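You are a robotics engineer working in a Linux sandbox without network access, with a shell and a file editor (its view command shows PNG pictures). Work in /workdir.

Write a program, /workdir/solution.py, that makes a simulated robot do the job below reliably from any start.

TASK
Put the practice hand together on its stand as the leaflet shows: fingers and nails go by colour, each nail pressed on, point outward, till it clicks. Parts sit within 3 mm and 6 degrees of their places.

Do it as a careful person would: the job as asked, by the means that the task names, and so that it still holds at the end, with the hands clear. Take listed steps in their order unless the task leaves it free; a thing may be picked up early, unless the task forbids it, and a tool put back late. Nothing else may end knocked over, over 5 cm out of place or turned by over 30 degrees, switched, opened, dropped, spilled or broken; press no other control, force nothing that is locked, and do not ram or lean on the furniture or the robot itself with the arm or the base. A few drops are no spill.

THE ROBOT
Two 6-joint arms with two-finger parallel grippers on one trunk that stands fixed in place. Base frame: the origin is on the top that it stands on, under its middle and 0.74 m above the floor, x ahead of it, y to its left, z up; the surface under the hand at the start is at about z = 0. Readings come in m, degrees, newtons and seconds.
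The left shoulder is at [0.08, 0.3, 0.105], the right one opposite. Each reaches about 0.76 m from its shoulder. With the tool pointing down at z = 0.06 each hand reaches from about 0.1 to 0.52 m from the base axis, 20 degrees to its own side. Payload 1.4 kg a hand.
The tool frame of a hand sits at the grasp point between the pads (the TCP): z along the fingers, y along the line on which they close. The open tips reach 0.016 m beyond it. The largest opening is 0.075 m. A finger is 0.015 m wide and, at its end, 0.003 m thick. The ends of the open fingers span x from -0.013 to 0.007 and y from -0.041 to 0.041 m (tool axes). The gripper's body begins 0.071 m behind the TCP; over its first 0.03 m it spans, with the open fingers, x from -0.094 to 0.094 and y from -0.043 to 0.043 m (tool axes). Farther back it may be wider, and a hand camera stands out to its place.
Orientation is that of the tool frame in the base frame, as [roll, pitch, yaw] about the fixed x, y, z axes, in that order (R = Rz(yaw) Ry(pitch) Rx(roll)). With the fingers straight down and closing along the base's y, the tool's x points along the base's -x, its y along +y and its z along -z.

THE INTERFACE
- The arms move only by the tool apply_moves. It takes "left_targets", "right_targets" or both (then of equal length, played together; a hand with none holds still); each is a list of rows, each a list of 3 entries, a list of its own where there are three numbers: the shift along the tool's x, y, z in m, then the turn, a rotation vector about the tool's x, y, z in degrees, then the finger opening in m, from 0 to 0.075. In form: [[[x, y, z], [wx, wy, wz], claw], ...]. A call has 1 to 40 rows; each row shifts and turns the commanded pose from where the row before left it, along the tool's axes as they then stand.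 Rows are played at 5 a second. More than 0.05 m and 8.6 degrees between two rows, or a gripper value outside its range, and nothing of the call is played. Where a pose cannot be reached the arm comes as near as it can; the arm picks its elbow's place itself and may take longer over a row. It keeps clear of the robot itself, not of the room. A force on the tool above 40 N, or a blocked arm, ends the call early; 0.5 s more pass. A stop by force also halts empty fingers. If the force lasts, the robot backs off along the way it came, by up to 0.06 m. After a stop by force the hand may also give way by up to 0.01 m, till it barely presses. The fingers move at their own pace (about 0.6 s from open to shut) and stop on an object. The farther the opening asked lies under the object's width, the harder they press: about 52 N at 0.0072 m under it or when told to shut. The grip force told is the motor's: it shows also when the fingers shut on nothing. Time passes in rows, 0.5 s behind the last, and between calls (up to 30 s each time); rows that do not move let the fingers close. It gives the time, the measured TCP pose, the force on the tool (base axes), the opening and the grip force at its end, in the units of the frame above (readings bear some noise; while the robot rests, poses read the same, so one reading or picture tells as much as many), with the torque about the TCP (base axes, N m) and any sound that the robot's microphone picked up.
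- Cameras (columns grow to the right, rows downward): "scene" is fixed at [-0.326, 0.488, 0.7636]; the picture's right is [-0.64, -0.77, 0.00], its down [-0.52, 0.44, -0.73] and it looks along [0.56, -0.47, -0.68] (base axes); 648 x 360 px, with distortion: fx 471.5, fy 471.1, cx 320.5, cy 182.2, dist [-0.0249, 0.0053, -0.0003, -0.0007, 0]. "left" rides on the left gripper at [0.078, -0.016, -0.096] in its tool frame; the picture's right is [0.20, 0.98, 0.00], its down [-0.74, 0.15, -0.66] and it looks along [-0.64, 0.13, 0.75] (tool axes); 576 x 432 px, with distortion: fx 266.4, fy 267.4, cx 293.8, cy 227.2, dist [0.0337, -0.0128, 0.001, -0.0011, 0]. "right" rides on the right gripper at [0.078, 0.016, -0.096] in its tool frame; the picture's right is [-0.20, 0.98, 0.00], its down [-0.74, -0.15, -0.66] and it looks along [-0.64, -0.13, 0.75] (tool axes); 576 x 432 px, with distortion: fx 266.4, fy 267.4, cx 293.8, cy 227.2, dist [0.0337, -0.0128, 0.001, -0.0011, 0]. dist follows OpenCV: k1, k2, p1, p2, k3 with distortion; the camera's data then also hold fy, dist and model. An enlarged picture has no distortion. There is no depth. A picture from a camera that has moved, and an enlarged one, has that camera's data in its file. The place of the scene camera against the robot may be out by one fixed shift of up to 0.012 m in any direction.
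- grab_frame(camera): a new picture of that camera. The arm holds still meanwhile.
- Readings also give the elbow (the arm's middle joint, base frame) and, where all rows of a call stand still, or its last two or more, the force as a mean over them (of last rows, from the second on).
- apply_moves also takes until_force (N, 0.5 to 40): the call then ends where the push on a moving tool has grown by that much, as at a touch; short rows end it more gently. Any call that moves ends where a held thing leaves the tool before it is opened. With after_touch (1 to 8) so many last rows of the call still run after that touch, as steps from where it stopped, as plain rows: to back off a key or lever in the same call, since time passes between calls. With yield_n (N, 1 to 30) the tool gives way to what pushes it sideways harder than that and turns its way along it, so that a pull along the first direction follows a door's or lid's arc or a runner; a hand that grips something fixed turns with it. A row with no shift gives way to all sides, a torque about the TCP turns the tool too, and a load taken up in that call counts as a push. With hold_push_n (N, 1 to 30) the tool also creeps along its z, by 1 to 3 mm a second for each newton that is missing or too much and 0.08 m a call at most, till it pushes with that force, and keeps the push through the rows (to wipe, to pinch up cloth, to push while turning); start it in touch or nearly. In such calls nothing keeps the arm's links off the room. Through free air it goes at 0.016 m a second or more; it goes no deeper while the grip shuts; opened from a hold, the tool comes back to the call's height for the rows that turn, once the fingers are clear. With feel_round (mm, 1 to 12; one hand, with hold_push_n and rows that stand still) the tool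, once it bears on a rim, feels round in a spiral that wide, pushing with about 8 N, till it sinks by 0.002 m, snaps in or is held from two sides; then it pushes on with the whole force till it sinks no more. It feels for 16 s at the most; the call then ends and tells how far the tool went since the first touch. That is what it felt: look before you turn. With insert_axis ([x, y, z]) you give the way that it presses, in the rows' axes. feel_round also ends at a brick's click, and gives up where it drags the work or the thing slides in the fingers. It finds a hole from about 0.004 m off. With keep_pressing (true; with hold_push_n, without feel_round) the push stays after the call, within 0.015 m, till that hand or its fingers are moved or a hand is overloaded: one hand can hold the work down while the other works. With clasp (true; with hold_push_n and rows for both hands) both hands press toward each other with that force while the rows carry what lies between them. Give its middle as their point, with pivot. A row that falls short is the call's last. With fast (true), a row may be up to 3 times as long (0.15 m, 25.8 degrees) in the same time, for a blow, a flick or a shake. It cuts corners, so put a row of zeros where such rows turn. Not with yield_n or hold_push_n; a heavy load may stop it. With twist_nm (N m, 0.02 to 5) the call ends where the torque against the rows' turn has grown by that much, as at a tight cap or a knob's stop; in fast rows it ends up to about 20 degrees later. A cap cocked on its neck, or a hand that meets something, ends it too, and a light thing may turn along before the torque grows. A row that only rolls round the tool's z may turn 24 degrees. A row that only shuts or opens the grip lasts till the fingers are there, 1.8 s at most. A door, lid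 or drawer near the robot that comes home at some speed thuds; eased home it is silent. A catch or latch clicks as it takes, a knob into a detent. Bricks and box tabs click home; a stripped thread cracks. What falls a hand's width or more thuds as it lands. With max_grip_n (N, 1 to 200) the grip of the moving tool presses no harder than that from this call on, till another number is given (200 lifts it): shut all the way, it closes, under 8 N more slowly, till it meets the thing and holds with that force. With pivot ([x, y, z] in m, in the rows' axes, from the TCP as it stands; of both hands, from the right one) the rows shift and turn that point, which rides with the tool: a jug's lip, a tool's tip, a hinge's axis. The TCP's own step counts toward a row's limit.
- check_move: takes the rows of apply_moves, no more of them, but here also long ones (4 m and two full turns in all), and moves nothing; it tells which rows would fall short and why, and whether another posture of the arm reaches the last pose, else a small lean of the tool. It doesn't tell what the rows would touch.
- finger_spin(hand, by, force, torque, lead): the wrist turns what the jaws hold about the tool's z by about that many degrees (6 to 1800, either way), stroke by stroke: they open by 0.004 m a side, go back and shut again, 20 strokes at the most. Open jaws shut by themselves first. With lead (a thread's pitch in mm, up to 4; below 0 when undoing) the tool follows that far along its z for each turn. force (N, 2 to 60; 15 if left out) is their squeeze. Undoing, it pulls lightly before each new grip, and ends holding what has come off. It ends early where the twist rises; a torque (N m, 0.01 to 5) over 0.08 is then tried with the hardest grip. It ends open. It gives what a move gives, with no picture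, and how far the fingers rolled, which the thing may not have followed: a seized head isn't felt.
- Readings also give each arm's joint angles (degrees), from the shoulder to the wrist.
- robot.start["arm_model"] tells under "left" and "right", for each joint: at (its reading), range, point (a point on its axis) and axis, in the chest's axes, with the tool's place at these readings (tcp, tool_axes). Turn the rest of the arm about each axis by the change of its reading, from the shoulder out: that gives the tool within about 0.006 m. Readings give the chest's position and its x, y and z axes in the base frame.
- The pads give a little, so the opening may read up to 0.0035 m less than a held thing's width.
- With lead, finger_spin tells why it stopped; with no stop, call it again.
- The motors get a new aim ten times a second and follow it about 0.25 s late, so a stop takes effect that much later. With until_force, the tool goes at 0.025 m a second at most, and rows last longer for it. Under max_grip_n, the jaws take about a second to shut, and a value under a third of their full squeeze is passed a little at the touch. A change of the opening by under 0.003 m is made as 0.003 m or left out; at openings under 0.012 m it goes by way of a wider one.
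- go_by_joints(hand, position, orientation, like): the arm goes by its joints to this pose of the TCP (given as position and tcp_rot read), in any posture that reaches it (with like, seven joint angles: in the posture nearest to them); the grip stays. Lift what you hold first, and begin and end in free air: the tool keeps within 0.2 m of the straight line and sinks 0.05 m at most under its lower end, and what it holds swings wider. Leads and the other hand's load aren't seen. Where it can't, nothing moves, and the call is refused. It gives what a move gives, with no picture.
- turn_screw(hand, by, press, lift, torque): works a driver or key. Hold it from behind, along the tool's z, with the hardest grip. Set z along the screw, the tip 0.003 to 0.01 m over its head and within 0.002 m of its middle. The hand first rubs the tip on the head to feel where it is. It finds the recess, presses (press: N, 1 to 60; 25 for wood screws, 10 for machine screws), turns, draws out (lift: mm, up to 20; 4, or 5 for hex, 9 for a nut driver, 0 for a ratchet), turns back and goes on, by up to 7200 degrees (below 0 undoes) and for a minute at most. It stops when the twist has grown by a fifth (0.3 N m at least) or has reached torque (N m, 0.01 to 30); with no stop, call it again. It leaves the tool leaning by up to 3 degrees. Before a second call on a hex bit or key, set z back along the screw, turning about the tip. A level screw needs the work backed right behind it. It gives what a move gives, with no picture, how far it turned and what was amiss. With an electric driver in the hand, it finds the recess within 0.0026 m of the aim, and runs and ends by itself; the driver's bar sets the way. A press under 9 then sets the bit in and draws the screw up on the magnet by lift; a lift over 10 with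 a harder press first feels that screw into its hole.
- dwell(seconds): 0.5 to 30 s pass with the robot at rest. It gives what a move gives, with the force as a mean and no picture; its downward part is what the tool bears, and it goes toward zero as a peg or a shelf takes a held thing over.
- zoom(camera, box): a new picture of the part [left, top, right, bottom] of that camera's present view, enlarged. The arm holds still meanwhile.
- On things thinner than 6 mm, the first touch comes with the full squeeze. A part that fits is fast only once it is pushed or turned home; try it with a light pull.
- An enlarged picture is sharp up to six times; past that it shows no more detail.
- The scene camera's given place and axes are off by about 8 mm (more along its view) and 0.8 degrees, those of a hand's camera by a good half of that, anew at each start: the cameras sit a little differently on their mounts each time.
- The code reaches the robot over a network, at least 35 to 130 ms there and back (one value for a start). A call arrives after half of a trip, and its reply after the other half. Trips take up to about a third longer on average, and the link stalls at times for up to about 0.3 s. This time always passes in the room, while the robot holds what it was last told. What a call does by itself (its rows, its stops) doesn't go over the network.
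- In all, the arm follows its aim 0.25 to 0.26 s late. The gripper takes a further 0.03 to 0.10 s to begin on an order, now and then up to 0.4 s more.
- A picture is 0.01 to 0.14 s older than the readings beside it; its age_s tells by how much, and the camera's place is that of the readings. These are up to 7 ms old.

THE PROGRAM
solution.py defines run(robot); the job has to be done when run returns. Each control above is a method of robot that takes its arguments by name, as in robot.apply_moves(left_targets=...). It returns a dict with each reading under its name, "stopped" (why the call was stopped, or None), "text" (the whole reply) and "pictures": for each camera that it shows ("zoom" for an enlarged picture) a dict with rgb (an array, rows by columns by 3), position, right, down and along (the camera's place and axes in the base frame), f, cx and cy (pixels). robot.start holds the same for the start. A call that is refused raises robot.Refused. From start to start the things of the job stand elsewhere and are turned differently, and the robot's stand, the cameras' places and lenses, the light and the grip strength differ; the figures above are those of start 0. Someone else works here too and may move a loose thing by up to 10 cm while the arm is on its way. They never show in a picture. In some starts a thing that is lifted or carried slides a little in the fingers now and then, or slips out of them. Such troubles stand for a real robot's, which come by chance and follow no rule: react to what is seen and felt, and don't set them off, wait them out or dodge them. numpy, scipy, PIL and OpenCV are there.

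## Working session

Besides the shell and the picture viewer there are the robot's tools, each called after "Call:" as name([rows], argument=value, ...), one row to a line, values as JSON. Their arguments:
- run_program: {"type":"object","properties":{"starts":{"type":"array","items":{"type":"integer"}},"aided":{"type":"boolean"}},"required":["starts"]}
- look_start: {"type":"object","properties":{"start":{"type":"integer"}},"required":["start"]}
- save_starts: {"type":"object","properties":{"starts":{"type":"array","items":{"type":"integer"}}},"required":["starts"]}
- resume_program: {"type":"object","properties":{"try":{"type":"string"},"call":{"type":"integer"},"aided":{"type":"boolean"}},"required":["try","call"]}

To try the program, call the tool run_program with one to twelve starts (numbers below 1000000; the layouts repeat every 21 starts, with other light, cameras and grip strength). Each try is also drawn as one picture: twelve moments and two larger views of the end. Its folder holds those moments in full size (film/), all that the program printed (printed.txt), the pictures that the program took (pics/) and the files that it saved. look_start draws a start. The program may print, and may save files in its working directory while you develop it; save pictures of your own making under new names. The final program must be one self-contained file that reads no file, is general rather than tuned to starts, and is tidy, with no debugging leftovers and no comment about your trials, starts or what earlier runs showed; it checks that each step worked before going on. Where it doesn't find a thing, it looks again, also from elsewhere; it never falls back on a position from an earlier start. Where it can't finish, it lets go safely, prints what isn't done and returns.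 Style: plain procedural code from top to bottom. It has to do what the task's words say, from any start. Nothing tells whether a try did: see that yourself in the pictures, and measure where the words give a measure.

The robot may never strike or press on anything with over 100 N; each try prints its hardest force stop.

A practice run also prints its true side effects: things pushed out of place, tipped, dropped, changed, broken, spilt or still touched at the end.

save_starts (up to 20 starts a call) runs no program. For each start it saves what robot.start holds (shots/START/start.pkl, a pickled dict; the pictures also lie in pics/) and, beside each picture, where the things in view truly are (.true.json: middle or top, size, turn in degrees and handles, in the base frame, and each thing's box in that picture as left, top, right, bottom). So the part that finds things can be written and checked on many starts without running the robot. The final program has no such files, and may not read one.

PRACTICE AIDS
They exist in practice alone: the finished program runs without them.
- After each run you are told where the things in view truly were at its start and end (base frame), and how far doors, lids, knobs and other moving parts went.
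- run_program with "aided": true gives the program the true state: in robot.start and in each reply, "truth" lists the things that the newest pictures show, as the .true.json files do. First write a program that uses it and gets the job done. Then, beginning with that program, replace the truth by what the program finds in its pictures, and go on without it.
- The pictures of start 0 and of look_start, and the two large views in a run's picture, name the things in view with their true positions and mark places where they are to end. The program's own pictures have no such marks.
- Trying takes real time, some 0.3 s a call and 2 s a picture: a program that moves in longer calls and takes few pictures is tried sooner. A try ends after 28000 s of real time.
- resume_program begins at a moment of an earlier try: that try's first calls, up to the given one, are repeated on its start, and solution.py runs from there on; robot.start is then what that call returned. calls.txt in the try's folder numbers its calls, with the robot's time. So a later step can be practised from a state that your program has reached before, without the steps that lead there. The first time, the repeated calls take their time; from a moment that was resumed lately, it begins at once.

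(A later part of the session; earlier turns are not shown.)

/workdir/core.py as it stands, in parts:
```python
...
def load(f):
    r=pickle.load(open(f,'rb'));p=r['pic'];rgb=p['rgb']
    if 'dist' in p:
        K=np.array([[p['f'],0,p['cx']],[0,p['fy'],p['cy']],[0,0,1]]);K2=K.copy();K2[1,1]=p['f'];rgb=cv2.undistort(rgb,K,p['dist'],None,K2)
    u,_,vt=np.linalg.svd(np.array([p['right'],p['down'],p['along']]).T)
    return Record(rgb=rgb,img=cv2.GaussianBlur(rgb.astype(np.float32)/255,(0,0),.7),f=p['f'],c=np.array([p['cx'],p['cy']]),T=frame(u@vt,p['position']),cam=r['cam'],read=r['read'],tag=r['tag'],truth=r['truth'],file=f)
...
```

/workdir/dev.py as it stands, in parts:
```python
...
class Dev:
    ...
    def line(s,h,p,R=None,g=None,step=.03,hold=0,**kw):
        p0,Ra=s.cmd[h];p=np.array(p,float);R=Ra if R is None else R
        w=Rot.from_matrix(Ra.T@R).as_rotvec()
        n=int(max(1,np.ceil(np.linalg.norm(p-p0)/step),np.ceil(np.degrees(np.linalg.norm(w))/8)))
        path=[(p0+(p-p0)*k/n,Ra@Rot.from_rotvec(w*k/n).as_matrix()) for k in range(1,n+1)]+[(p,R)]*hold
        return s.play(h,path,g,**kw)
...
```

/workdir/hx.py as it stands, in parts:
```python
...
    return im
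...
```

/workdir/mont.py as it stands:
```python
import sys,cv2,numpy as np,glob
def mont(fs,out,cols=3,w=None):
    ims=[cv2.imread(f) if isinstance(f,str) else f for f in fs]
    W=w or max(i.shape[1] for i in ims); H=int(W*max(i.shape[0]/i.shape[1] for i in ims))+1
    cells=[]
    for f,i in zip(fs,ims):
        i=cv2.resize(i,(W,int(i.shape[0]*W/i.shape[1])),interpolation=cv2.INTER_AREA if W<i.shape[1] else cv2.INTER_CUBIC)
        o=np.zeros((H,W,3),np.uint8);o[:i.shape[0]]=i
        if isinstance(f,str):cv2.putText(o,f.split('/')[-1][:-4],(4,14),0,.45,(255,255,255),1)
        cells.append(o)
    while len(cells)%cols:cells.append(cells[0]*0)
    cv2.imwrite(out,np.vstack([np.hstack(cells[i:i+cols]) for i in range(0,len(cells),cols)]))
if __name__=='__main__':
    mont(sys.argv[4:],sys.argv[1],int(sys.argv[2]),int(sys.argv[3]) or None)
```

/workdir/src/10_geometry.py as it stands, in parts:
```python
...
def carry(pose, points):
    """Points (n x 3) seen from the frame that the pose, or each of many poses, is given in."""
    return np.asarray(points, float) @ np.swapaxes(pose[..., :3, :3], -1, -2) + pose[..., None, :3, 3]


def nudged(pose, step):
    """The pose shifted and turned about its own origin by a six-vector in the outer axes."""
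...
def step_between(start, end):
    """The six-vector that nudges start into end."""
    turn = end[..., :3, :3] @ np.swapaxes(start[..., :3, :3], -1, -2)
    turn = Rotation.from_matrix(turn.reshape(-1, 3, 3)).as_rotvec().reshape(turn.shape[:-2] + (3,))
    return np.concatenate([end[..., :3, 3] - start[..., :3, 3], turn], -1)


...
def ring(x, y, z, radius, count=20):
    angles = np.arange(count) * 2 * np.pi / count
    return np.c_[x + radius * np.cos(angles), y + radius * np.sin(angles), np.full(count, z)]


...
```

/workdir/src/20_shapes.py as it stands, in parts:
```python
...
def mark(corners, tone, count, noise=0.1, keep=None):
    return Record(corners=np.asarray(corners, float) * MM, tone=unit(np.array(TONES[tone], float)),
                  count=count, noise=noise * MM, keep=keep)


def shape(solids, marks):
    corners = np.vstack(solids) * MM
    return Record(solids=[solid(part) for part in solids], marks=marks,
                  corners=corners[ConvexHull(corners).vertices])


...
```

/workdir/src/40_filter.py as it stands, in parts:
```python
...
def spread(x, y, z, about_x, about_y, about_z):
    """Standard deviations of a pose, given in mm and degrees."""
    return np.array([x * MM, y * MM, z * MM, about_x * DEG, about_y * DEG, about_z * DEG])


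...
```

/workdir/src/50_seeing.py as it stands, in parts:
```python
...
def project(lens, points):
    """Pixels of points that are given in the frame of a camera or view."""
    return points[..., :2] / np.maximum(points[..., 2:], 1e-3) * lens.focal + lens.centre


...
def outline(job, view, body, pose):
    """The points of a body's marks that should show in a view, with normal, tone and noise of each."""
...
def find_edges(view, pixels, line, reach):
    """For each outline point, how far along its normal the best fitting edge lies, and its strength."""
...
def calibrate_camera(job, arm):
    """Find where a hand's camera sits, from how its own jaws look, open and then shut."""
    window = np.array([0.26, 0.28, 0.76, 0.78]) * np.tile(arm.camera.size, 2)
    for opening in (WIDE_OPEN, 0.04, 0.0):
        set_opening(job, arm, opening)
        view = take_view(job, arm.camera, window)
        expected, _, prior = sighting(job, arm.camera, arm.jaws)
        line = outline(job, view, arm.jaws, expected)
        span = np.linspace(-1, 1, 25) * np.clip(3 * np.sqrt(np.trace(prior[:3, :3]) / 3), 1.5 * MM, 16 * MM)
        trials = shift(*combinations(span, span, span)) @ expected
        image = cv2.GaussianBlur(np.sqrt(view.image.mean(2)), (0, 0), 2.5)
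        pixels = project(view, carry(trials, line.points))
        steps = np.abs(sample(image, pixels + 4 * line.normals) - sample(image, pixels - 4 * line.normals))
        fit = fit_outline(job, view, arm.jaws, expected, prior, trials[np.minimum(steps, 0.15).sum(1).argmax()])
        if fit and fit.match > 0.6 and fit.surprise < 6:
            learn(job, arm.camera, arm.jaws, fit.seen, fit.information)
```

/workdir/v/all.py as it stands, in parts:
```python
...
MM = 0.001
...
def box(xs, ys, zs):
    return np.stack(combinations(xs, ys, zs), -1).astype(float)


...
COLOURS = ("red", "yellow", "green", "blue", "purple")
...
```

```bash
    camera.nominal = picture_pose(picture)
    return camera


def new_arm(job, side, base):
    start = job.robot.start
    read = read_pose(start, side)
    opening = float(np.clip(start[side + "_opening"], 0, WIDE_OPEN))
    arm = Record(side=side, base=np.array(base), q=joints_for(np.array(base), read), lead=np.zeros(6), play=0.0,
                 errors=np.r_[USUAL_BIAS, np.zeros(6), BASE_PLAY], opening=opening, grip=opening, load=None,
                 slots=claim_slots(job, np.r_[BIAS_SPREAD, SLACK_SPREAD, 0.06 * DEG]), reply=start)
    arm.jaws = new_body(job, side + " jaws", "jaws")
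    assume(job, arm.jaws, np.eye(4), np.zeros(6), arm)
    arm.camera = new_camera(job, side)
    arm.camera.nominal = inverse(read) @ arm.camera.nominal
    assume(job, arm.camera, arm.camera.nominal, spread(5, 5, 5, 0.4, 0.4, 0.4), arm)
    return arm


def new_job(robot):
    job = Record(robot=robot, covariance=np.zeros((0, 0)), bodies=[])
    job.arms = [new_arm(job, "left", (0.06, 0.3, 0.105)), new_arm(job, "right", (0.06, -0.3, 0.105))]
    job.scene = new_camera(job, "scene")
    assume(job, job.scene, job.scene.nominal, spread(10, 10, 10, 0.7, 0.7, 0.7))
    job.stand = new_body(job, "stand", "stand", stand_shape())
    job.holder = new_body(job, "tip holder", "holder", holder_shape())
    job.palm = new_body(job, "palm", "palm", palm_shape())
    job.fingers = [new_body(job, colour + " finger", "finger", finger_shape(colour), colour) for colour in COLOURS]
    job.nails = [new_body(job, colour + " nail", "nail", nail_shape(colour), colour) for colour in COLOURS]
    return job

EOF
cat > hx.py <<'EOF'
"dev harness: the program's source plus logging"
import glob,os,sys,time,pickle
SRC=os.environ.get('SRC','/workdir/src')
exec(compile(''.join(open(f).read() for f in sorted(glob.glob(SRC+'/*.py'))),'/workdir/v/all.py','exec'),globals())
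np.set_printoptions(precision=2,suppress=True,linewidth=200)
H=Record(n=0,truth={},t=0,log=None,save=True,views=[])
def say(*a):
    if H.log is None:H.log=open('log.txt','w')
    print('[%.0f]'%H.t,*a,file=H.log,flush=True)
def mmdeg(v):return np.r_[v[:3]/MM,v[3:]/DEG]
class Spy:
    def __init__(s,r):s.r=r;s.start=r.start;s.Refused=r.Refused;s.note(r.start)
    def note(s,r):
        for o in r.get('truth') or []:H.truth[o['name']]=o
        H.t=r.get('t',H.t);return r
    def __getattr__(s,k):
        def f(**kw):
            r=s.note(getattr(s.r,k)(**kw))
            if r.get('stopped'):say('STOPPED',r['stopped'])
            for l in r['text'].split('\n'):
                if not l.startswith(('left','right','t:','chest')) and k not in('zoom','grab_frame') and l.strip() and l!=r.get('stopped'):say('TEXT',l[:200])
            return r
        return f
def overlay(job,view,body,pose,col=(0,255,255),im=None):
    if im is None:im=np.ascontiguousarray((255*view.image[:,:,::-1]**.75).astype(np.uint8))
    line=outline(job,view,body,pose)
    for u in project(view,carry(pose,line.points)):cv2.circle(im,tuple(int(round(x*8)) for x in u),9,col,-1,cv2.LINE_AA,3)
    return im
_fit=fit_outline
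def fit_outline(job,view,body,expected,prior,start=None):
    f=_fit(job,view,body,expected,prior,start);H.n+=1
    if f:say('fit',H.n,view.camera.name,body.name,'match %.2f n %d surprise %.1f'%(f.match,f.count,f.surprise),mmdeg(step_between(view.pose@expected,view.pose@f.pose)))
    else:say('fit',H.n,view.camera.name,body.name,None)
    if H.save:
        im=overlay(job,view,body,expected,(255,0,0))
        if f:overlay(job,view,body,f.pose,im=im)
        cv2.imwrite('f%03d.jpg'%H.n,im)
        if f and H.save==2:pickle.dump(dict(image=(view.image*255+.5).astype(np.uint8),focal=view.focal,centre=view.centre,size=view.size,pose=view.pose,name=body.name,rel=f.pose,match=f.match,held=body.hand is not None),open('f%03d.pkl'%H.n,'wb'))
    return f
def snap(job,camera,points=None,margin=.02):
    v=take_view(job,camera) if points is None else view_of(job,camera,np.array(points),margin);H.n+=1
    cv2.imwrite('f%03d.jpg'%H.n,(255*v.image[:,:,::-1]**.75).astype(np.uint8));say('snap',H.n);return v
def tname(b):return {'stand':'hand stand','holder':'tip holder','palm':'practice palm','leaflet':'leaflet'}.get(b.kind) or b.colour+(' almond nail' if b.kind=='nail' else ' ball thumb' if b.colour=='red' else ' ball finger')
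def tpose(b):
    o=H.truth[tname(b)];T=shift(*o['centre'])@spin(Z,o['yaw']*DEG)
    if b.kind=='nail':return T@(spin(X,-o['tilt']*DEG) if o['tilt']<35 else spin(Y,o['tilt']*DEG))
    T=T@shift(z=-o['size'][2]/2)
    if b.kind=='palm':return T@shift(.0072,.0029)
    if b.kind=='finger':return T@shift(0,-o['size'][1]/2+.0064)
    return T
def tdiff(b):return mmdeg(step_between(tpose(b),place_of(b)))
DOWN=spin(Y,np.pi)
def jump(job,arm,T):
    q=readings_for(arm,T);assert joint_room(q)>-.05,q/DEG
    return follow(job,arm,sweep(arm,arm.q,q))
EOF
cat > solution.py <<'EOF'
import sys; sys.path.insert(0,'/workdir')
from hx import *
def vantage(arm,p,yaw,tilt,dist,up):
    R=spin(Z,yaw*DEG)@spin(Y,-tilt*DEG)@DOWN;C=R@arm.camera.pose
    return shift(*(np.array(p)-carry(C,[[0,-dist*np.sin(up*DEG),dist*np.cos(up*DEG)]])[0]))@R
def run(robot):
    job=new_job(Spy(robot));L,R=job.arms;H.save=2
    for a in job.arms:
        follow(job,a,sweep(a,a.q,np.array([0,-25,105,80,0,0])*DEG));calibrate_camera(job,a);set_opening(job,a,.075)
        say('mount',mmdeg(step_between(a.camera.nominal,a.camera.pose)),mmdeg(np.sqrt(np.diag(job.covariance)[a.camera.slots])))
    snap(job,job.scene)
    for b in [job.stand,job.holder,job.palm]+job.fingers+job.nails:
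        if tname(b) in H.truth:assume(job,b,tpose(b),spread(2,2,.3,.3,.3,1) if b.kind!='nail' else spread(1,1,1,3,3,2))
    def tour(a,b,vs):
        for yaw,tilt,dist in vs:
            p=corners_of(b).mean(0);az=np.arctan2(*(p-a.base)[1::-1])/DEG;T=vantage(a,p,az+yaw,tilt,dist,22)
            if joint_room(readings_for(a,T))<0 or T[2,3]<.06 or T[0,3]>.47:continue
            jump(job,a,T);look_at(job,a.camera,b)
        say(b.name,tdiff(b),a.errors[:6]/DEG,a.errors[12]/DEG)
    vs=[(0,0,.2),(60,0,.2),(-60,0,.2),(20,20,.2),(-100,-10,.2),(100,-10,.2),(-30,-15,.2)]
    tour(L,job.palm,vs);tour(L,job.stand,[(y,t,.28) for y,t,_ in vs])
    follow(job,L,sweep(L,L.q,np.array([0,-25,105,80,0,0])*DEG))
    for f in job.fingers:tour(R,f,[(y,t,.18) for y,t,_ in vs])
    for f in job.nails:tour(R,f,[(y,t,.17) for y,t,_ in vs[:4]])
    tour(R,job.stand,[(y,t,.28) for y,t,_ in vs]);tour(R,job.holder,[(y,t,.25) for y,t,_ in vs[:3]])
EOF
cat > build.py <<'EOF'
import glob,sys
s=''.join(open(f).read() for f in sorted(glob.glob('/workdir/src/*.py'))).rstrip()+'\n'
open('/workdir/v/all.py','w').write(s)
if len(sys.argv)>1:open(sys.argv[1],'w').write(s)
EOF
python3 build.py; python3 - <<'EOF'
import sys;sys.path.insert(0,'/workdir')
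import os;os.chdir('/tmp')
from hx import *
import dev,cal2
q=np.array([.3,.4,1.5,1.,.3,.5]);b=np.array([.06,.3,.105]);T=links(b,q)[-1];p,R=dev.fk('left',q)
print(np.abs(T-frame(R,p)).max(),joints_for(b,T)-q,droop(b,q)/DEG,cal2.tau('left',q)*GIVE/DEG)
st=pickle.load(open('/workdir/shots/0/start.pkl','rb'));job=new_job(Record(start=st));t=time.time();print(sighting(job,job.arms[0].camera,job.arms[0].jaws)[2].diagonal()**.5,time.time()-t)
EOF
```

```text
1.1102230246251565e-16 [ 0. -0.  0. -0.  0.  0.] [ 0.      1.2825  0.3924  0.2242 -0.0495  0.    ] [ 0.      1.2793  0.3908  0.2101 -0.0452  0.    ]
[0.0051 0.0051 0.005  0.007  0.007  0.007 ] 0.0013515949249267578
```

Call:
run_program(starts=[20,18], aided=true)

```text
start 20: the program ran to its end; ended at 223 s after 126 calls; force stops 0; side effects: none; picture: runs/014_start20/film.png
truly, at the start (base frame, m): hand stand middle [0.323, -0.007, 0.015], turned 90.0 degrees; practice palm middle [0.327, 0.226, 0.011], turned 9.0 degrees; red ball thumb middle [0.429, -0.23, 0.008], turned 6.0 degrees; yellow ball finger middle [0.132, -0.167, 0.008], turned 166.0 degrees; green ball finger middle [0.207, -0.424, 0.008], turned -59.0 degrees; blue ball finger middle [0.126, -0.044, 0.008], turned 177.0 degrees; purple ball finger middle [0.224, -0.272, 0.008], turned 109.0 degrees; red almond nail middle [0.281, -0.179, 0.006], turned 110.0 degrees; yellow almond nail middle [0.209, -0.341, 0.006], turned 135.0 degrees; green almond nail middle [0.348, -0.144, 0.006], turned -30.0 degrees; blue almond nail middle [0.24, -0.191, 0.006], turned -75.0 degrees; purple almond nail middle [0.287, -0.246, 0.006], turned 22.0 degrees; tip holder middle [0.35, -0.272, 0.01], turned 90.0 degrees; leaflet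 middle [0.6, -0.039, 0.133], turned -91.0 degrees; tall glass middle [0.69, -0.549, 0.075], turned -90.0 degrees; art brush middle [0.697, -0.568, 0.126], turned -72.0 degrees
truly, at the end (base frame, m): hand stand middle [0.323, -0.007, 0.015], turned 90.0 degrees; practice palm middle [0.327, 0.226, 0.011], turned 9.0 degrees; red ball thumb middle [0.429, -0.23, 0.008], turned 6.0 degrees; yellow ball finger middle [0.132, -0.167, 0.008], turned 166.0 degrees; green ball finger middle [0.207, -0.424, 0.008], turned -59.0 degrees; blue ball finger middle [0.126, -0.044, 0.008], turned 177.0 degrees; purple ball finger middle [0.224, -0.272, 0.008], turned 109.0 degrees; red almond nail middle [0.281, -0.179, 0.006], turned 110.0 degrees; yellow almond nail middle [0.209, -0.341, 0.006], turned 135.0 degrees; green almond nail middle [0.348, -0.144, 0.006], turned -30.0 degrees; blue almond nail middle [0.24, -0.191, 0.006], turned -75.0 degrees; purple almond nail middle [0.287, -0.246, 0.006], turned 22.0 degrees; tip holder middle [0.35, -0.272, 0.01], turned 90.0 degrees; leaflet middle [0.6, -0.039, 0.133], turned -91.0 degrees; art brush middle [0.705, -0.535, 0.125], turned 5.0 degrees

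start 18: the program ran to its end; ended at 201 s after 116 calls; force stops 0; side effects: none; picture: runs/014_start18/film.png
truly, at the start (base frame, m): hand stand middle [0.318, -0.087, 0.015], turned 89.0 degrees; practice palm middle [0.252, 0.239, 0.011], turned -69.0 degrees; red ball thumb middle [0.071, -0.464, 0.008], turned -111.0 degrees; yellow ball finger middle [0.256, -0.292, 0.008], turned 108.0 degrees; green ball finger middle [0.225, -0.578, 0.008], turned 163.0 degrees; blue ball finger middle [0.151, -0.243, 0.008], turned 83.0 degrees; purple ball finger middle [0.241, -0.365, 0.008], turned -144.0 degrees; red almond nail middle [0.343, -0.309, 0.02], turned 90.0 degrees; yellow almond nail middle [0.278, -0.516, 0.006], turned 35.0 degrees; green almond nail middle [0.423, -0.256, 0.006], turned 153.0 degrees; blue almond nail middle [0.467, -0.333, 0.006], turned -179.0 degrees; purple almond nail middle [0.434, -0.434, 0.006], turned -117.0 degrees; tip holder middle [0.347, -0.355, 0.01], turned 90.0 degrees; leaflet middle [0.589, -0.052, 0.133], turned -85.0 degrees
truly, at the end (base frame, m): hand stand middle [0.318, -0.087, 0.015], turned 89.0 degrees; practice palm middle [0.252, 0.239, 0.011], turned -69.0 degrees; red ball thumb middle [0.071, -0.464, 0.008], turned -111.0 degrees; yellow ball finger middle [0.256, -0.292, 0.008], turned 108.0 degrees; green ball finger middle [0.225, -0.578, 0.008], turned 163.0 degrees; blue ball finger middle [0.151, -0.243, 0.008], turned 83.0 degrees; purple ball finger middle [0.241, -0.365, 0.008], turned -144.0 degrees; red almond nail middle [0.343, -0.309, 0.02], turned 90.0 degrees; yellow almond nail middle [0.278, -0.516, 0.006], turned 35.0 degrees; green almond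 nail middle [0.423, -0.256, 0.006], turned 153.0 degrees; blue almond nail middle [0.467, -0.333, 0.006], turned -179.0 degrees; purple almond nail middle [0.434, -0.434, 0.006], turned -117.0 degrees; tip holder middle [0.347, -0.355, 0.01], turned 90.0 degrees; leaflet middle [0.589, -0.052, 0.133], turned -85.0 degrees
```

```bash
cd /workdir && cut -c1-130 runs/014_start20/log.txt; python3 mont.py v/a.png 6 320 $(ls runs/014_start20/f*.jpg | awk 'NR%2==1' | head -30)
```

```text
[3] fit 1 left left jaws match 1.00 n 74 surprise 1.9 [-6.89 -4.6   1.38 -0.19  0.23  0.23]
[4] fit 2 left left jaws match 1.00 n 63 surprise 0.7 [-0.07 -0.01  0.03 -0.01  0.04  0.02]
[6] fit 3 left left jaws match 0.13 n 6 surprise 0.6 [-0.04  0.    0.06 -0.01  0.03 -0.02]
[8] mount [-5.49  4.86  4.16 -0.1  -0.27  0.31] [0.28 0.38 0.32 0.13 0.19 0.14]
[11] fit 4 right right jaws match 1.00 n 77 surprise 1.5 [-0.    4.12 -4.2  -0.13  0.01 -0.27]
[12] fit 5 right right jaws match 1.00 n 64 surprise 1.6 [ 0.    0.12 -0.05 -0.14 -0.11 -0.34]
[14] fit 6 right right jaws match 0.11 n 5 surprise 0.6 [-0.04  0.    0.07  0.02  0.03  0.02]
[15] mount [-1.65 -5.69 -4.16 -0.47  0.1  -0.47] [0.3  0.43 0.35 0.14 0.19 0.15]
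[15] snap 7
[17] fit 8 left palm match 0.99 n 111 surprise 0.8 [-3.64  0.17 -0.46 -0.21  0.99 -1.5 ]
[20] fit 9 left palm match 1.00 n 112 surprise 1.3 [-0.22 -0.25  0.81 -0.08  0.18  0.04]
[24] fit 10 left palm match 0.96 n 108 surprise 1.4 [ 0.13  1.01  0.4   0.16 -0.03 -0.22]
[28] fit 11 left palm match 0.89 n 100 surprise 1.5 [-0.71  0.39  0.03  0.24 -0.02  0.1 ]
[32] fit 12 left palm match 0.97 n 109 surprise 2.0 [ 1.14  1.14  0.59  0.27 -0.21 -0.15]
[39] fit 13 left palm match 0.97 n 109 surprise 1.6 [ 1.42 -0.48  0.59 -0.1  -0.18  0.1 ]
[39] palm [ 1.02 -0.14  0.01  0.03 -0.05 -0.29] [ 0.09 -1.72  0.89 -1.58 -0.16 -1.13] 0.12902007292095255
[44] fit 14 left stand match 0.94 n 91 surprise 0.7 [ 1.13  0.15 -0.21  0.21  0.11 -0.1 ]
[44] stand [ 0.75 -0.31  0.01  0.11  0.07 -0.11] [ 0.02 -1.83  1.02 -1.67 -0.16 -1.16] 0.1277719365162052
[50] fit 15 right red finger match 0.80 n 72 surprise 1.9 [-2.52 -4.08 -0.4  -0.66  0.72  5.2 ]
[52] fit 16 right red finger match 0.81 n 73 surprise 3.7 [ 0.61 -3.91  0.24 -1.34 -0.04 -0.6 ]
[57] fit 17 right red finger match 0.83 n 77 surprise 2.8 [-0.3   3.4   0.36  0.26  0.11 -0.01]
[60] fit 18 right red finger match 0.64 n 57 surprise 2.3 [-1.48  0.23 -0.97 -0.32 -0.04  0.22]
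[65] fit 19 right red finger match 0.91 n 84 surprise 4.2 [ 2.67  1.9   2.73  1.09 -0.19 -0.31]
[72] fit 20 right red finger match 0.88 n 79 surprise 2.5 [ 2.01 -0.61  0.47 -0.24  0.03  0.06]
[72] red finger [ 6.29  0.7  -0.03 -0.62 -0.26  0.68] [-0.38 -0.99 -0.64 -1.44 -0.39  3.66] 0.08846646061685187
[75] fit 21 right yellow finger match 0.84 n 83 surprise 3.3 [ 6.51  1.52  2.89 -0.42 -0.01  0.  ]
[78] fit 22 right yellow finger match 0.84 n 83 surprise 2.5 [ 1.42 -0.29 -0.64  0.07 -0.11  0.48]
[82] fit 23 right yellow finger match 0.69 n 67 surprise 1.9 [-0.24  0.9   0.5   0.23  0.12 -0.45]
[84] fit 24 right yellow finger match 0.81 n 79 surprise 2.1 [-0.62  0.64  1.1   0.03  0.42 -0.09]
[84] yellow finger [6.12 2.11 0.2  0.2  0.   0.29] [-0.09 -1.65  0.41 -2.49 -0.32  3.7 ] 0.09788466274191938
[87] fit 25 right green finger match 0.88 n 86 surprise 3.4 [ 7.5   1.63 -0.17 -0.05 -0.16  0.99]
[90] fit 26 right green finger match 0.95 n 94 surprise 2.5 [ 0.79  0.94 -0.35 -0.05  0.22 -0.65]
[95] fit 27 right green finger match 0.88 n 89 surprise 1.7 [ 0.97  0.59 -0.02  0.11 -0.15 -0.33]
[97] fit 28 right green finger match 0.78 n 81 surprise 2.5 [ 1.05  0.9   0.65  0.25 -0.11 -0.32]
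[104] fit 29 right green finger match 0.93 n 92 surprise 2.2 [-1.05 -0.88  0.27 -0.14  0.17 -0.37]
[109] fit 30 right green finger match 0.88 n 88 surprise 2.5 [-0.55  1.04  1.03  0.27  0.2  -0.18]
[109] green finger [ 7.51  0.79  0.09 -0.21  0.46 -0.13] [-0.17 -1.64  0.42 -2.75  0.05  3.98] 0.10508277319728039
[115] fit 31 right blue finger match 0.79 n 78 surprise 3.8 [ 8.66  1.9   0.54  0.17 -0.06  0.09]
[118] fit 32 right blue finger match 0.84 n 83 surprise 1.6 [-0.38  0.53  0.41  0.24  0.02  0.52]
[122] fit 33 right blue finger match 0.72 n 70 surprise 1.9 [ 0.98  0.56  0.54  0.22 -0.14 -0.46]
[126] fit 34 right blue finger match 0.78 n 76 surprise 1.9 [-1.39  0.14  0.16  0.07  0.18  0.04]
[130] fit 35 right blue finger match 0.87 n 85 surprise 1.9 [ 0.19  0.89  0.98  0.17  0.11 -0.28]
[137] fit 36 right blue finger match 0.78 n 77 surprise 1.7 [-0.05  0.19  0.24  0.05 -0.07  0.45]
[137] blue finger [ 5.84  1.44  0.36  0.19 -0.02  0.57] [ 0.23 -1.31  0.36 -2.59  0.18  4.08] 0.11285491566564142
[143] fit 37 right purple finger match 0.86 n 82 surprise 3.4 [ 6.78  2.04  0.6   0.13 -0.27  0.18]
[146] fit 38 right purple finger match 0.77 n 73 surprise 2.3 [ 1.39 -0.17  0.06  0.12 -0.24  0.61]
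[150] fit 39 right purple finger match 0.73 n 68 surprise 2.1 [ 1.23  0.56  0.17  0.14 -0.3  -0.48]
[152] fit 40 right purple finger match 0.92 n 87 surprise 1.8 [-0.21  0.96  0.08  0.11  0.06  0.25]
[152] purple finger [ 6.32  1.81  0.15  0.23 -0.3   0.37] [ 0.21 -1.23  0.36 -2.47  0.2   4.07] 0.12049763944993286
[155] fit 41 right red nail match 0.96 n 69 surprise 4.6 [ 5.8   1.81 -0.31 -0.59 -1.47  0.95]
[158] fit 42 right red nail match 0.92 n 66 surprise 3.0 [ 1.93 -0.08 -0.98  0.    2.91 -0.1 ]
[162] fit 43 right red nail match 0.90 n 65 surprise 1.5 [ 0.3   0.85 -0.44  0.17 -0.71 -0.29]
[166] fit 44 right red nail match 1.00 n 72 surprise 0.8 [-0.49  0.27 -0.07  0.12 -0.01 -0.01]
[166] red nail [ 4.06  1.53 -1.6  -0.56  1.17  0.64] [ 0.3  -1.28  0.43 -2.24  0.2   4.11] 0.10509369791095956
[169] fit 45 right yellow nail match 0.94 n 68 surprise 3.9 [ 4.47  1.92  0.52 -0.97 -2.15  0.77]
[172] fit 46 right yellow nail match 1.00 n 72 surprise 2.3 [ 1.5  -0.67 -0.61 -1.99 -0.54 -1.55]
[176] fit 47 right yellow nail match 0.94 n 68 surprise 3.5 [ 1.59  1.61 -0.46 -0.02  0.62 -0.09]
[176] yellow nail [ 4.09  1.43 -0.7  -3.21 -1.48 -0.76] [ 0.17 -1.25  0.41 -2.07  0.28  4.1 ] 0.09293821233111262
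[180] fit 48 right green nail match 0.54 n 39 surprise 2.9 [ 2.68  1.52  0.25 -0.42 -0.96 -3.32]
[183] fit 49 right green nail match 0.53 n 38 surprise 3.9 [ 4.94  1.08  1.09  1.   -2.21 -1.12]
[188] fit 50 right green nail match 0.53 n 38 surprise 3.2 [ 2.85  2.25 -0.57  3.09 -1.16 -2.56]
[191] fit 51 right green nail match 0.51 n 37 surprise 1.1 [ 0.19  0.7   0.08 -1.07 -0.53 -1.69]
[191] green nail [0. 0. 0. 0. 0. 0.] [ 0.17 -1.25  0.41 -2.07  0.28  4.1 ] 0.09293821233111262
[193] fit 52 right blue nail match 0.93 n 67 surprise 3.4 [ 4.35 -0.71  0.86  0.26  0.62  0.98]
[196] fit 53 right blue nail match 0.94 n 68 surprise 3.5 [ 2.49 -0.68 -0.74  0.08 -0.79  0.69]
[200] fit 54 right blue nail match 0.93 n 67 surprise 2.0 [ 0.3   1.21 -0.51  0.14 -0.32 -0.58]
[200] blue nail [ 3.65 -0.21 -0.67  0.44 -0.02  1.09] [ 0.31 -1.24  0.44 -1.93  0.21  4.11] 0.08524382288095213
[203] fit 55 right purple nail match 0.94 n 68 surprise 2.8 [ 2.94  1.84  0.11 -0.44  0.53 -1.42]
[205] fit 56 right purple nail match 0.93 n 67 surprise 1.9 [ 1.31 -0.46 -0.39  0.88  0.3   0.3 ]
[210] fit 57 right purple nail match 0.99 n 71 surprise 2.5 [ 0.3   1.59 -0.95  0.9  -0.4   0.57]
[213] fit 58 right purple nail match 0.93 n 67 surprise 2.0 [-1.23  0.49 -0.61  0.02 -0.45  0.21]
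[213] purple nail [ 2.61  1.54 -1.34  1.11  0.08 -0.3 ] [ 0.22 -1.28  0.43 -1.83  0.22  4.08] 0.07985280904693472
[216] fit 59 right stand match 0.94 n 99 surprise 3.3 [ 1.55 -0.89 -2.23  0.11  0.4  -0.32]
[216] stand [ 2.03  0.04 -0.28  0.39  0.19 -0.13] [ 0.38 -1.56  0.47 -1.86  0.28  4.08] 0.07576564987385115
[218] fit 60 right tip holder match 1.00 n 64 surprise 1.8 [ 3.53  2.04  0.05  0.13 -0.09  0.09]
[223] fit 61 right tip holder match 1.00 n 60 surprise 1.0 [ 0.07 -1.15  0.1  -0.16 -0.02  0.14]
[223] tip holder [2.86 0.95 0.05 0.02 0.02 0.11] [ 0.36 -1.56  0.49 -1.85  0.27  4.09] 0.06967969610124264
```

View /workdir/v/a.png

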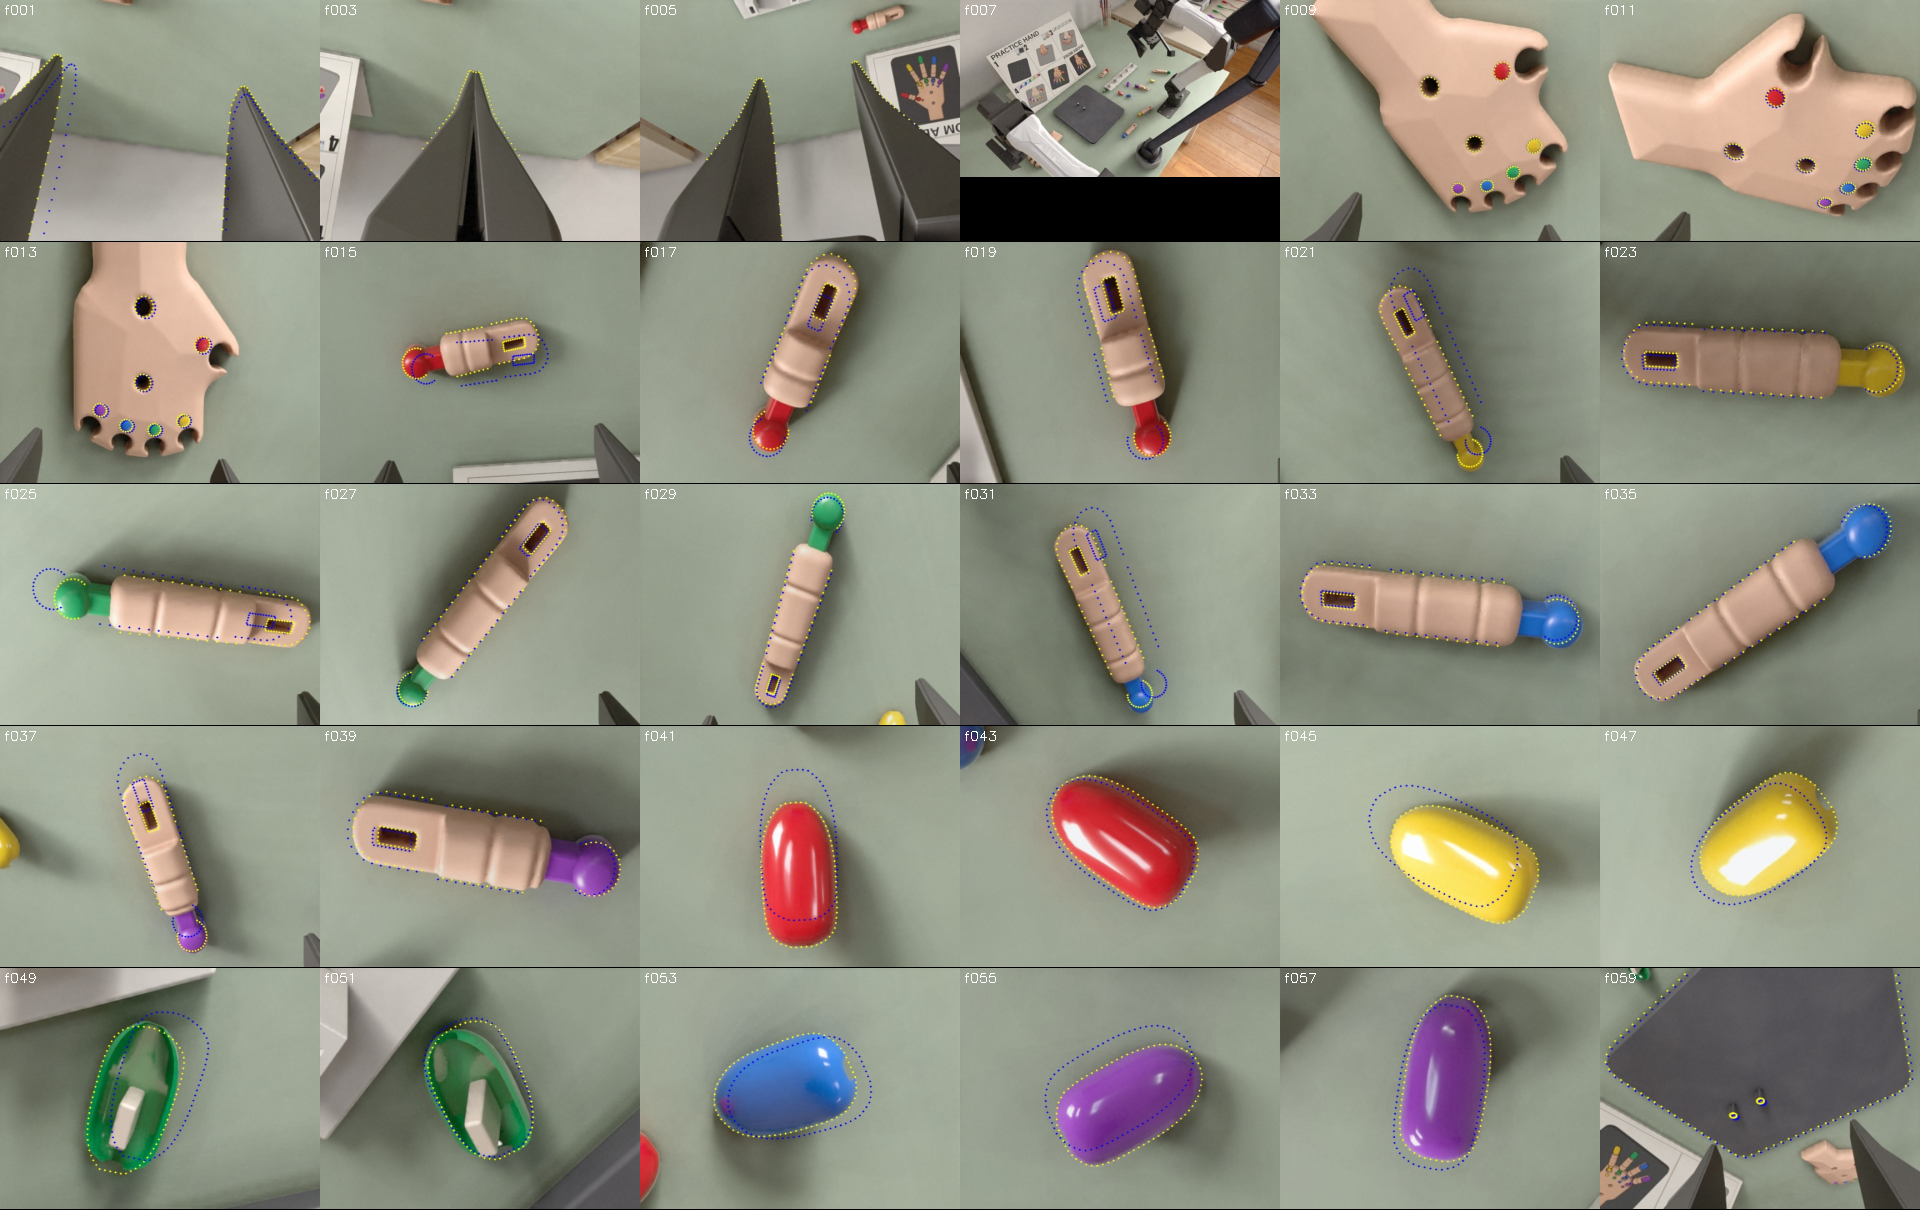

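```bash
cd /workdir && sed -i 's/for opening in (WIDE_OPEN, 0.04, 0.0):/for opening in (0.02, 0.045, WIDE_OPEN):/; s/from how its own jaws look, open and then shut/from how its own jaws look at three openings/' src/50_seeing.py && cat > refine.py <<'EOF'
from hx import *
import hx
from mont import mont
def loadviews(pat,kind,least=.65):
    V=[]
    for f in sorted(glob.glob(pat)):
        d=pickle.load(open(f,'rb'))
        if kind in d['name'] and d['match']>least and not d['held']:
            v=Record(**d);v.image=v.image.astype(np.float32)/255;v.rel0=v.rel.copy();V.append(v)
    return V
def refine(V,make,x0,sd,extra=lambda x:[],posesd=spread(3,3,3,1.5,1.5,1.5),reaches=(1.2,.8,.6,.5,.5)):
    x=x0.copy();job=Record(bodies=[])
    for reach in reaches:
        shp={n:make(x,n) for n in {v.name for v in V}}
        for v in V:
            v.obs=[]
            for k,m in enumerate(shp[v.name].marks):
                b=Record(kind='x',shape=Record(marks=[m],solids=shp[v.name].solids));line=outline(job,v,b,v.rel)
                if len(line.points)<2:continue
                sc=v.focal/carry(v.rel,line.points)[:,2];u=project(v,carry(v.rel,line.points));o,s=find_edges(v,u,line,np.maximum(reach*MM*sc,2))
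                g=s>.03;v.obs.append((k,line.normals[g],((u*line.normals).sum(1)+o)[g],(sc*MM*.15)[g]))
        def res(v,S,T):return np.concatenate([((project(v,carry(T,S[v.name].marks[k].corners))@n.T).max(0)-e)/s for k,n,e,s in v.obs])
        for it in range(3):
            S=[{n:make(x+d,n,True) for n in shp} for d in np.vstack([0*x,np.eye(len(x))*.02])]
            A=np.diag(1/sd**2);b=-(x-x0)/sd**2;keep=[];allr=[]
            e=np.array(extra(x));Je=np.array([(np.array(extra(x+d))-e)/.02 for d in np.eye(len(x))*.02]).T
            if len(e):A=A+Je.T@Je;b=b-Je.T@e
            for v in V:
                r=res(v,S[0],v.rel);Jx=np.array([(res(v,s,v.rel)-r)/.02 for s in S[1:]]).T;Jp=np.array([(res(v,S[0],nudged(v.rel,d))-r)/1e-5 for d in np.eye(6)*1e-5]).T
                w=1/(1+(r/2.5)**2)**2/4;Pp=Jp.T@(w[:,None]*Jp)+np.diag(1/posesd**2);Px=Jp.T@(w[:,None]*Jx);bp=-Jp.T@(w*r)-step_between(v.rel0,v.rel)/posesd**2
                A=A+Jx.T@(w[:,None]*Jx)-Px.T@np.linalg.solve(Pp,Px);b=b-Jx.T@(w*r)-Px.T@np.linalg.solve(Pp,bp);keep.append((Pp,Px,bp));allr.append(r)
            dx=np.linalg.solve(A+np.eye(len(x))*2,b);x=x+dx
            for v,(Pp,Px,bp) in zip(V,keep):v.rel=nudged(v.rel,np.linalg.solve(Pp,bp-Px@dx))
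        print(reach,'median mm',np.median(np.abs(np.concatenate(allr)))*.15)
    return x,{n:make(x,n) for n in shp}
def show(V,shp,out,cols=4,w=450):
    mont([overlay(Record(bodies=[]),v,Record(kind='x',shape=shp[v.name]),v.rel) for v in V],out,cols,w)
EOF
cat > r_fing.py <<'EOF'
from refine import *
V=loadviews('runs/014*/f*.pkl','finger');print(len(V))
ZS=np.array([0,.08,.25,.5,.7,.85,.95,1]);ZB=np.array([0,2,5,8,10,12,14,15.3,16])
def make(x,name,fast=False):
    i=COLOURS.index(name.split()[0]);slot=x[i];wb=x[5+i];ws,top,bed,sw,sl,wt,tipl=x[10:17];ins=x[17:25];tin=x[25:33];rad=x[33:42];nose=x[42:46]
    sec=lambda y,w,t,I:[(s*(w/2-d),y,t*z) for z,d in zip(ZS,I) for s in(-1,1)]
    ball=np.vstack([ring(0,0,z*x[46]/16,r,24) for z,r in zip(ZB,rad)])
    body=sec(16,wb,top,ins)+sec(slot-10.5,ws,top,ins)
    tip=[c for y,w in ((slot-10.5,wt),(slot+3,nose[0]),(slot+7,nose[1]),(slot+9.5,nose[2]),(slot+tipl,nose[3])) for c in sec(y,w,bed,tin)]
    M=[mark(ball,name.split()[0],32,.15,lambda at:at[:,Y]<3.5*MM),mark(box((-sw,sw),(slot-sl,slot+sl),(bed,)),'dark',28),
       mark(body,'skin',40,.25,lambda at:np.abs(at[:,Y]/MM-(slot+5.5)/2)<(slot-30)/2),mark(tip,'skin',40,.25,lambda at:at[:,Y]>(slot-9)*MM)]
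    return Record(marks=M) if fast else shape([ball,box((-4.1,4.1),(4,14),(0,12)),body,tip],M)
x0=np.r_[45.6,65.6,74.6,67.6,51.6,17.4,17,17.4,16.8,16,15.6,16,11.5,2.1,4.8,15.5,11,[2.5,.8,0,0,.2,1.2,2.8,4.5],[2,.7,0,0,0,.2,.8,2],[3.5,4.6,5.7,6.3,6.4,5.9,4.6,2.9,.5],15.3,13.8,9.8,4.4,16]
sd=np.r_[[1]*17,[1.5]*16,[1]*9,[2]*4,1]
x,shp=refine(V,make,x0,sd,lambda x:[(x[:5].mean()+x[16]+x[37]-78.4)*5,x[20]*20,x[28]*20,(x[11]+x[46]-32)*3])
print(x[:5],x[5:10],x[10:17],x[17:25],x[25:33],x[33:42],x[42:],sep='\n')
d=np.array([step_between(v.rel0,v.rel) for v in V]);print(mmdeg(d.mean(0)),mmdeg(d.std(0)))
show(V[1::4][:12],shp,'v/a.png')
EOF
python3 r_fing.py
```

```text
48
1.2 median mm 0.10198798415639398
0.8 median mm 0.0754281283802095
0.6 median mm 0.07218079242608118
0.5 median mm 0.07150485647553434
0.5 median mm 0.06794249147207118
[45.56 65.49 74.86 67.91 51.51]
[17.63 17.12 17.14 17.11 16.01]
[16.78 16.3   9.01  1.98  4.72 15.81 11.32]
[ 2.5   1.02  0.19 -0.02  0.47  1.82  3.31  4.5 ]
[ 2.22  1.39  0.55  0.01 -0.01 -0.18 -0.03  1.87]
[3.5  5.56 5.99 6.2  6.32 6.16 5.4  2.9  0.5 ]
[16.12 14.88 12.29  4.8  15.84]
[ 0.    0.46 -0.54 -0.2   0.13  0.11] [0.25 0.9  1.28 0.66 0.48 0.49]
```

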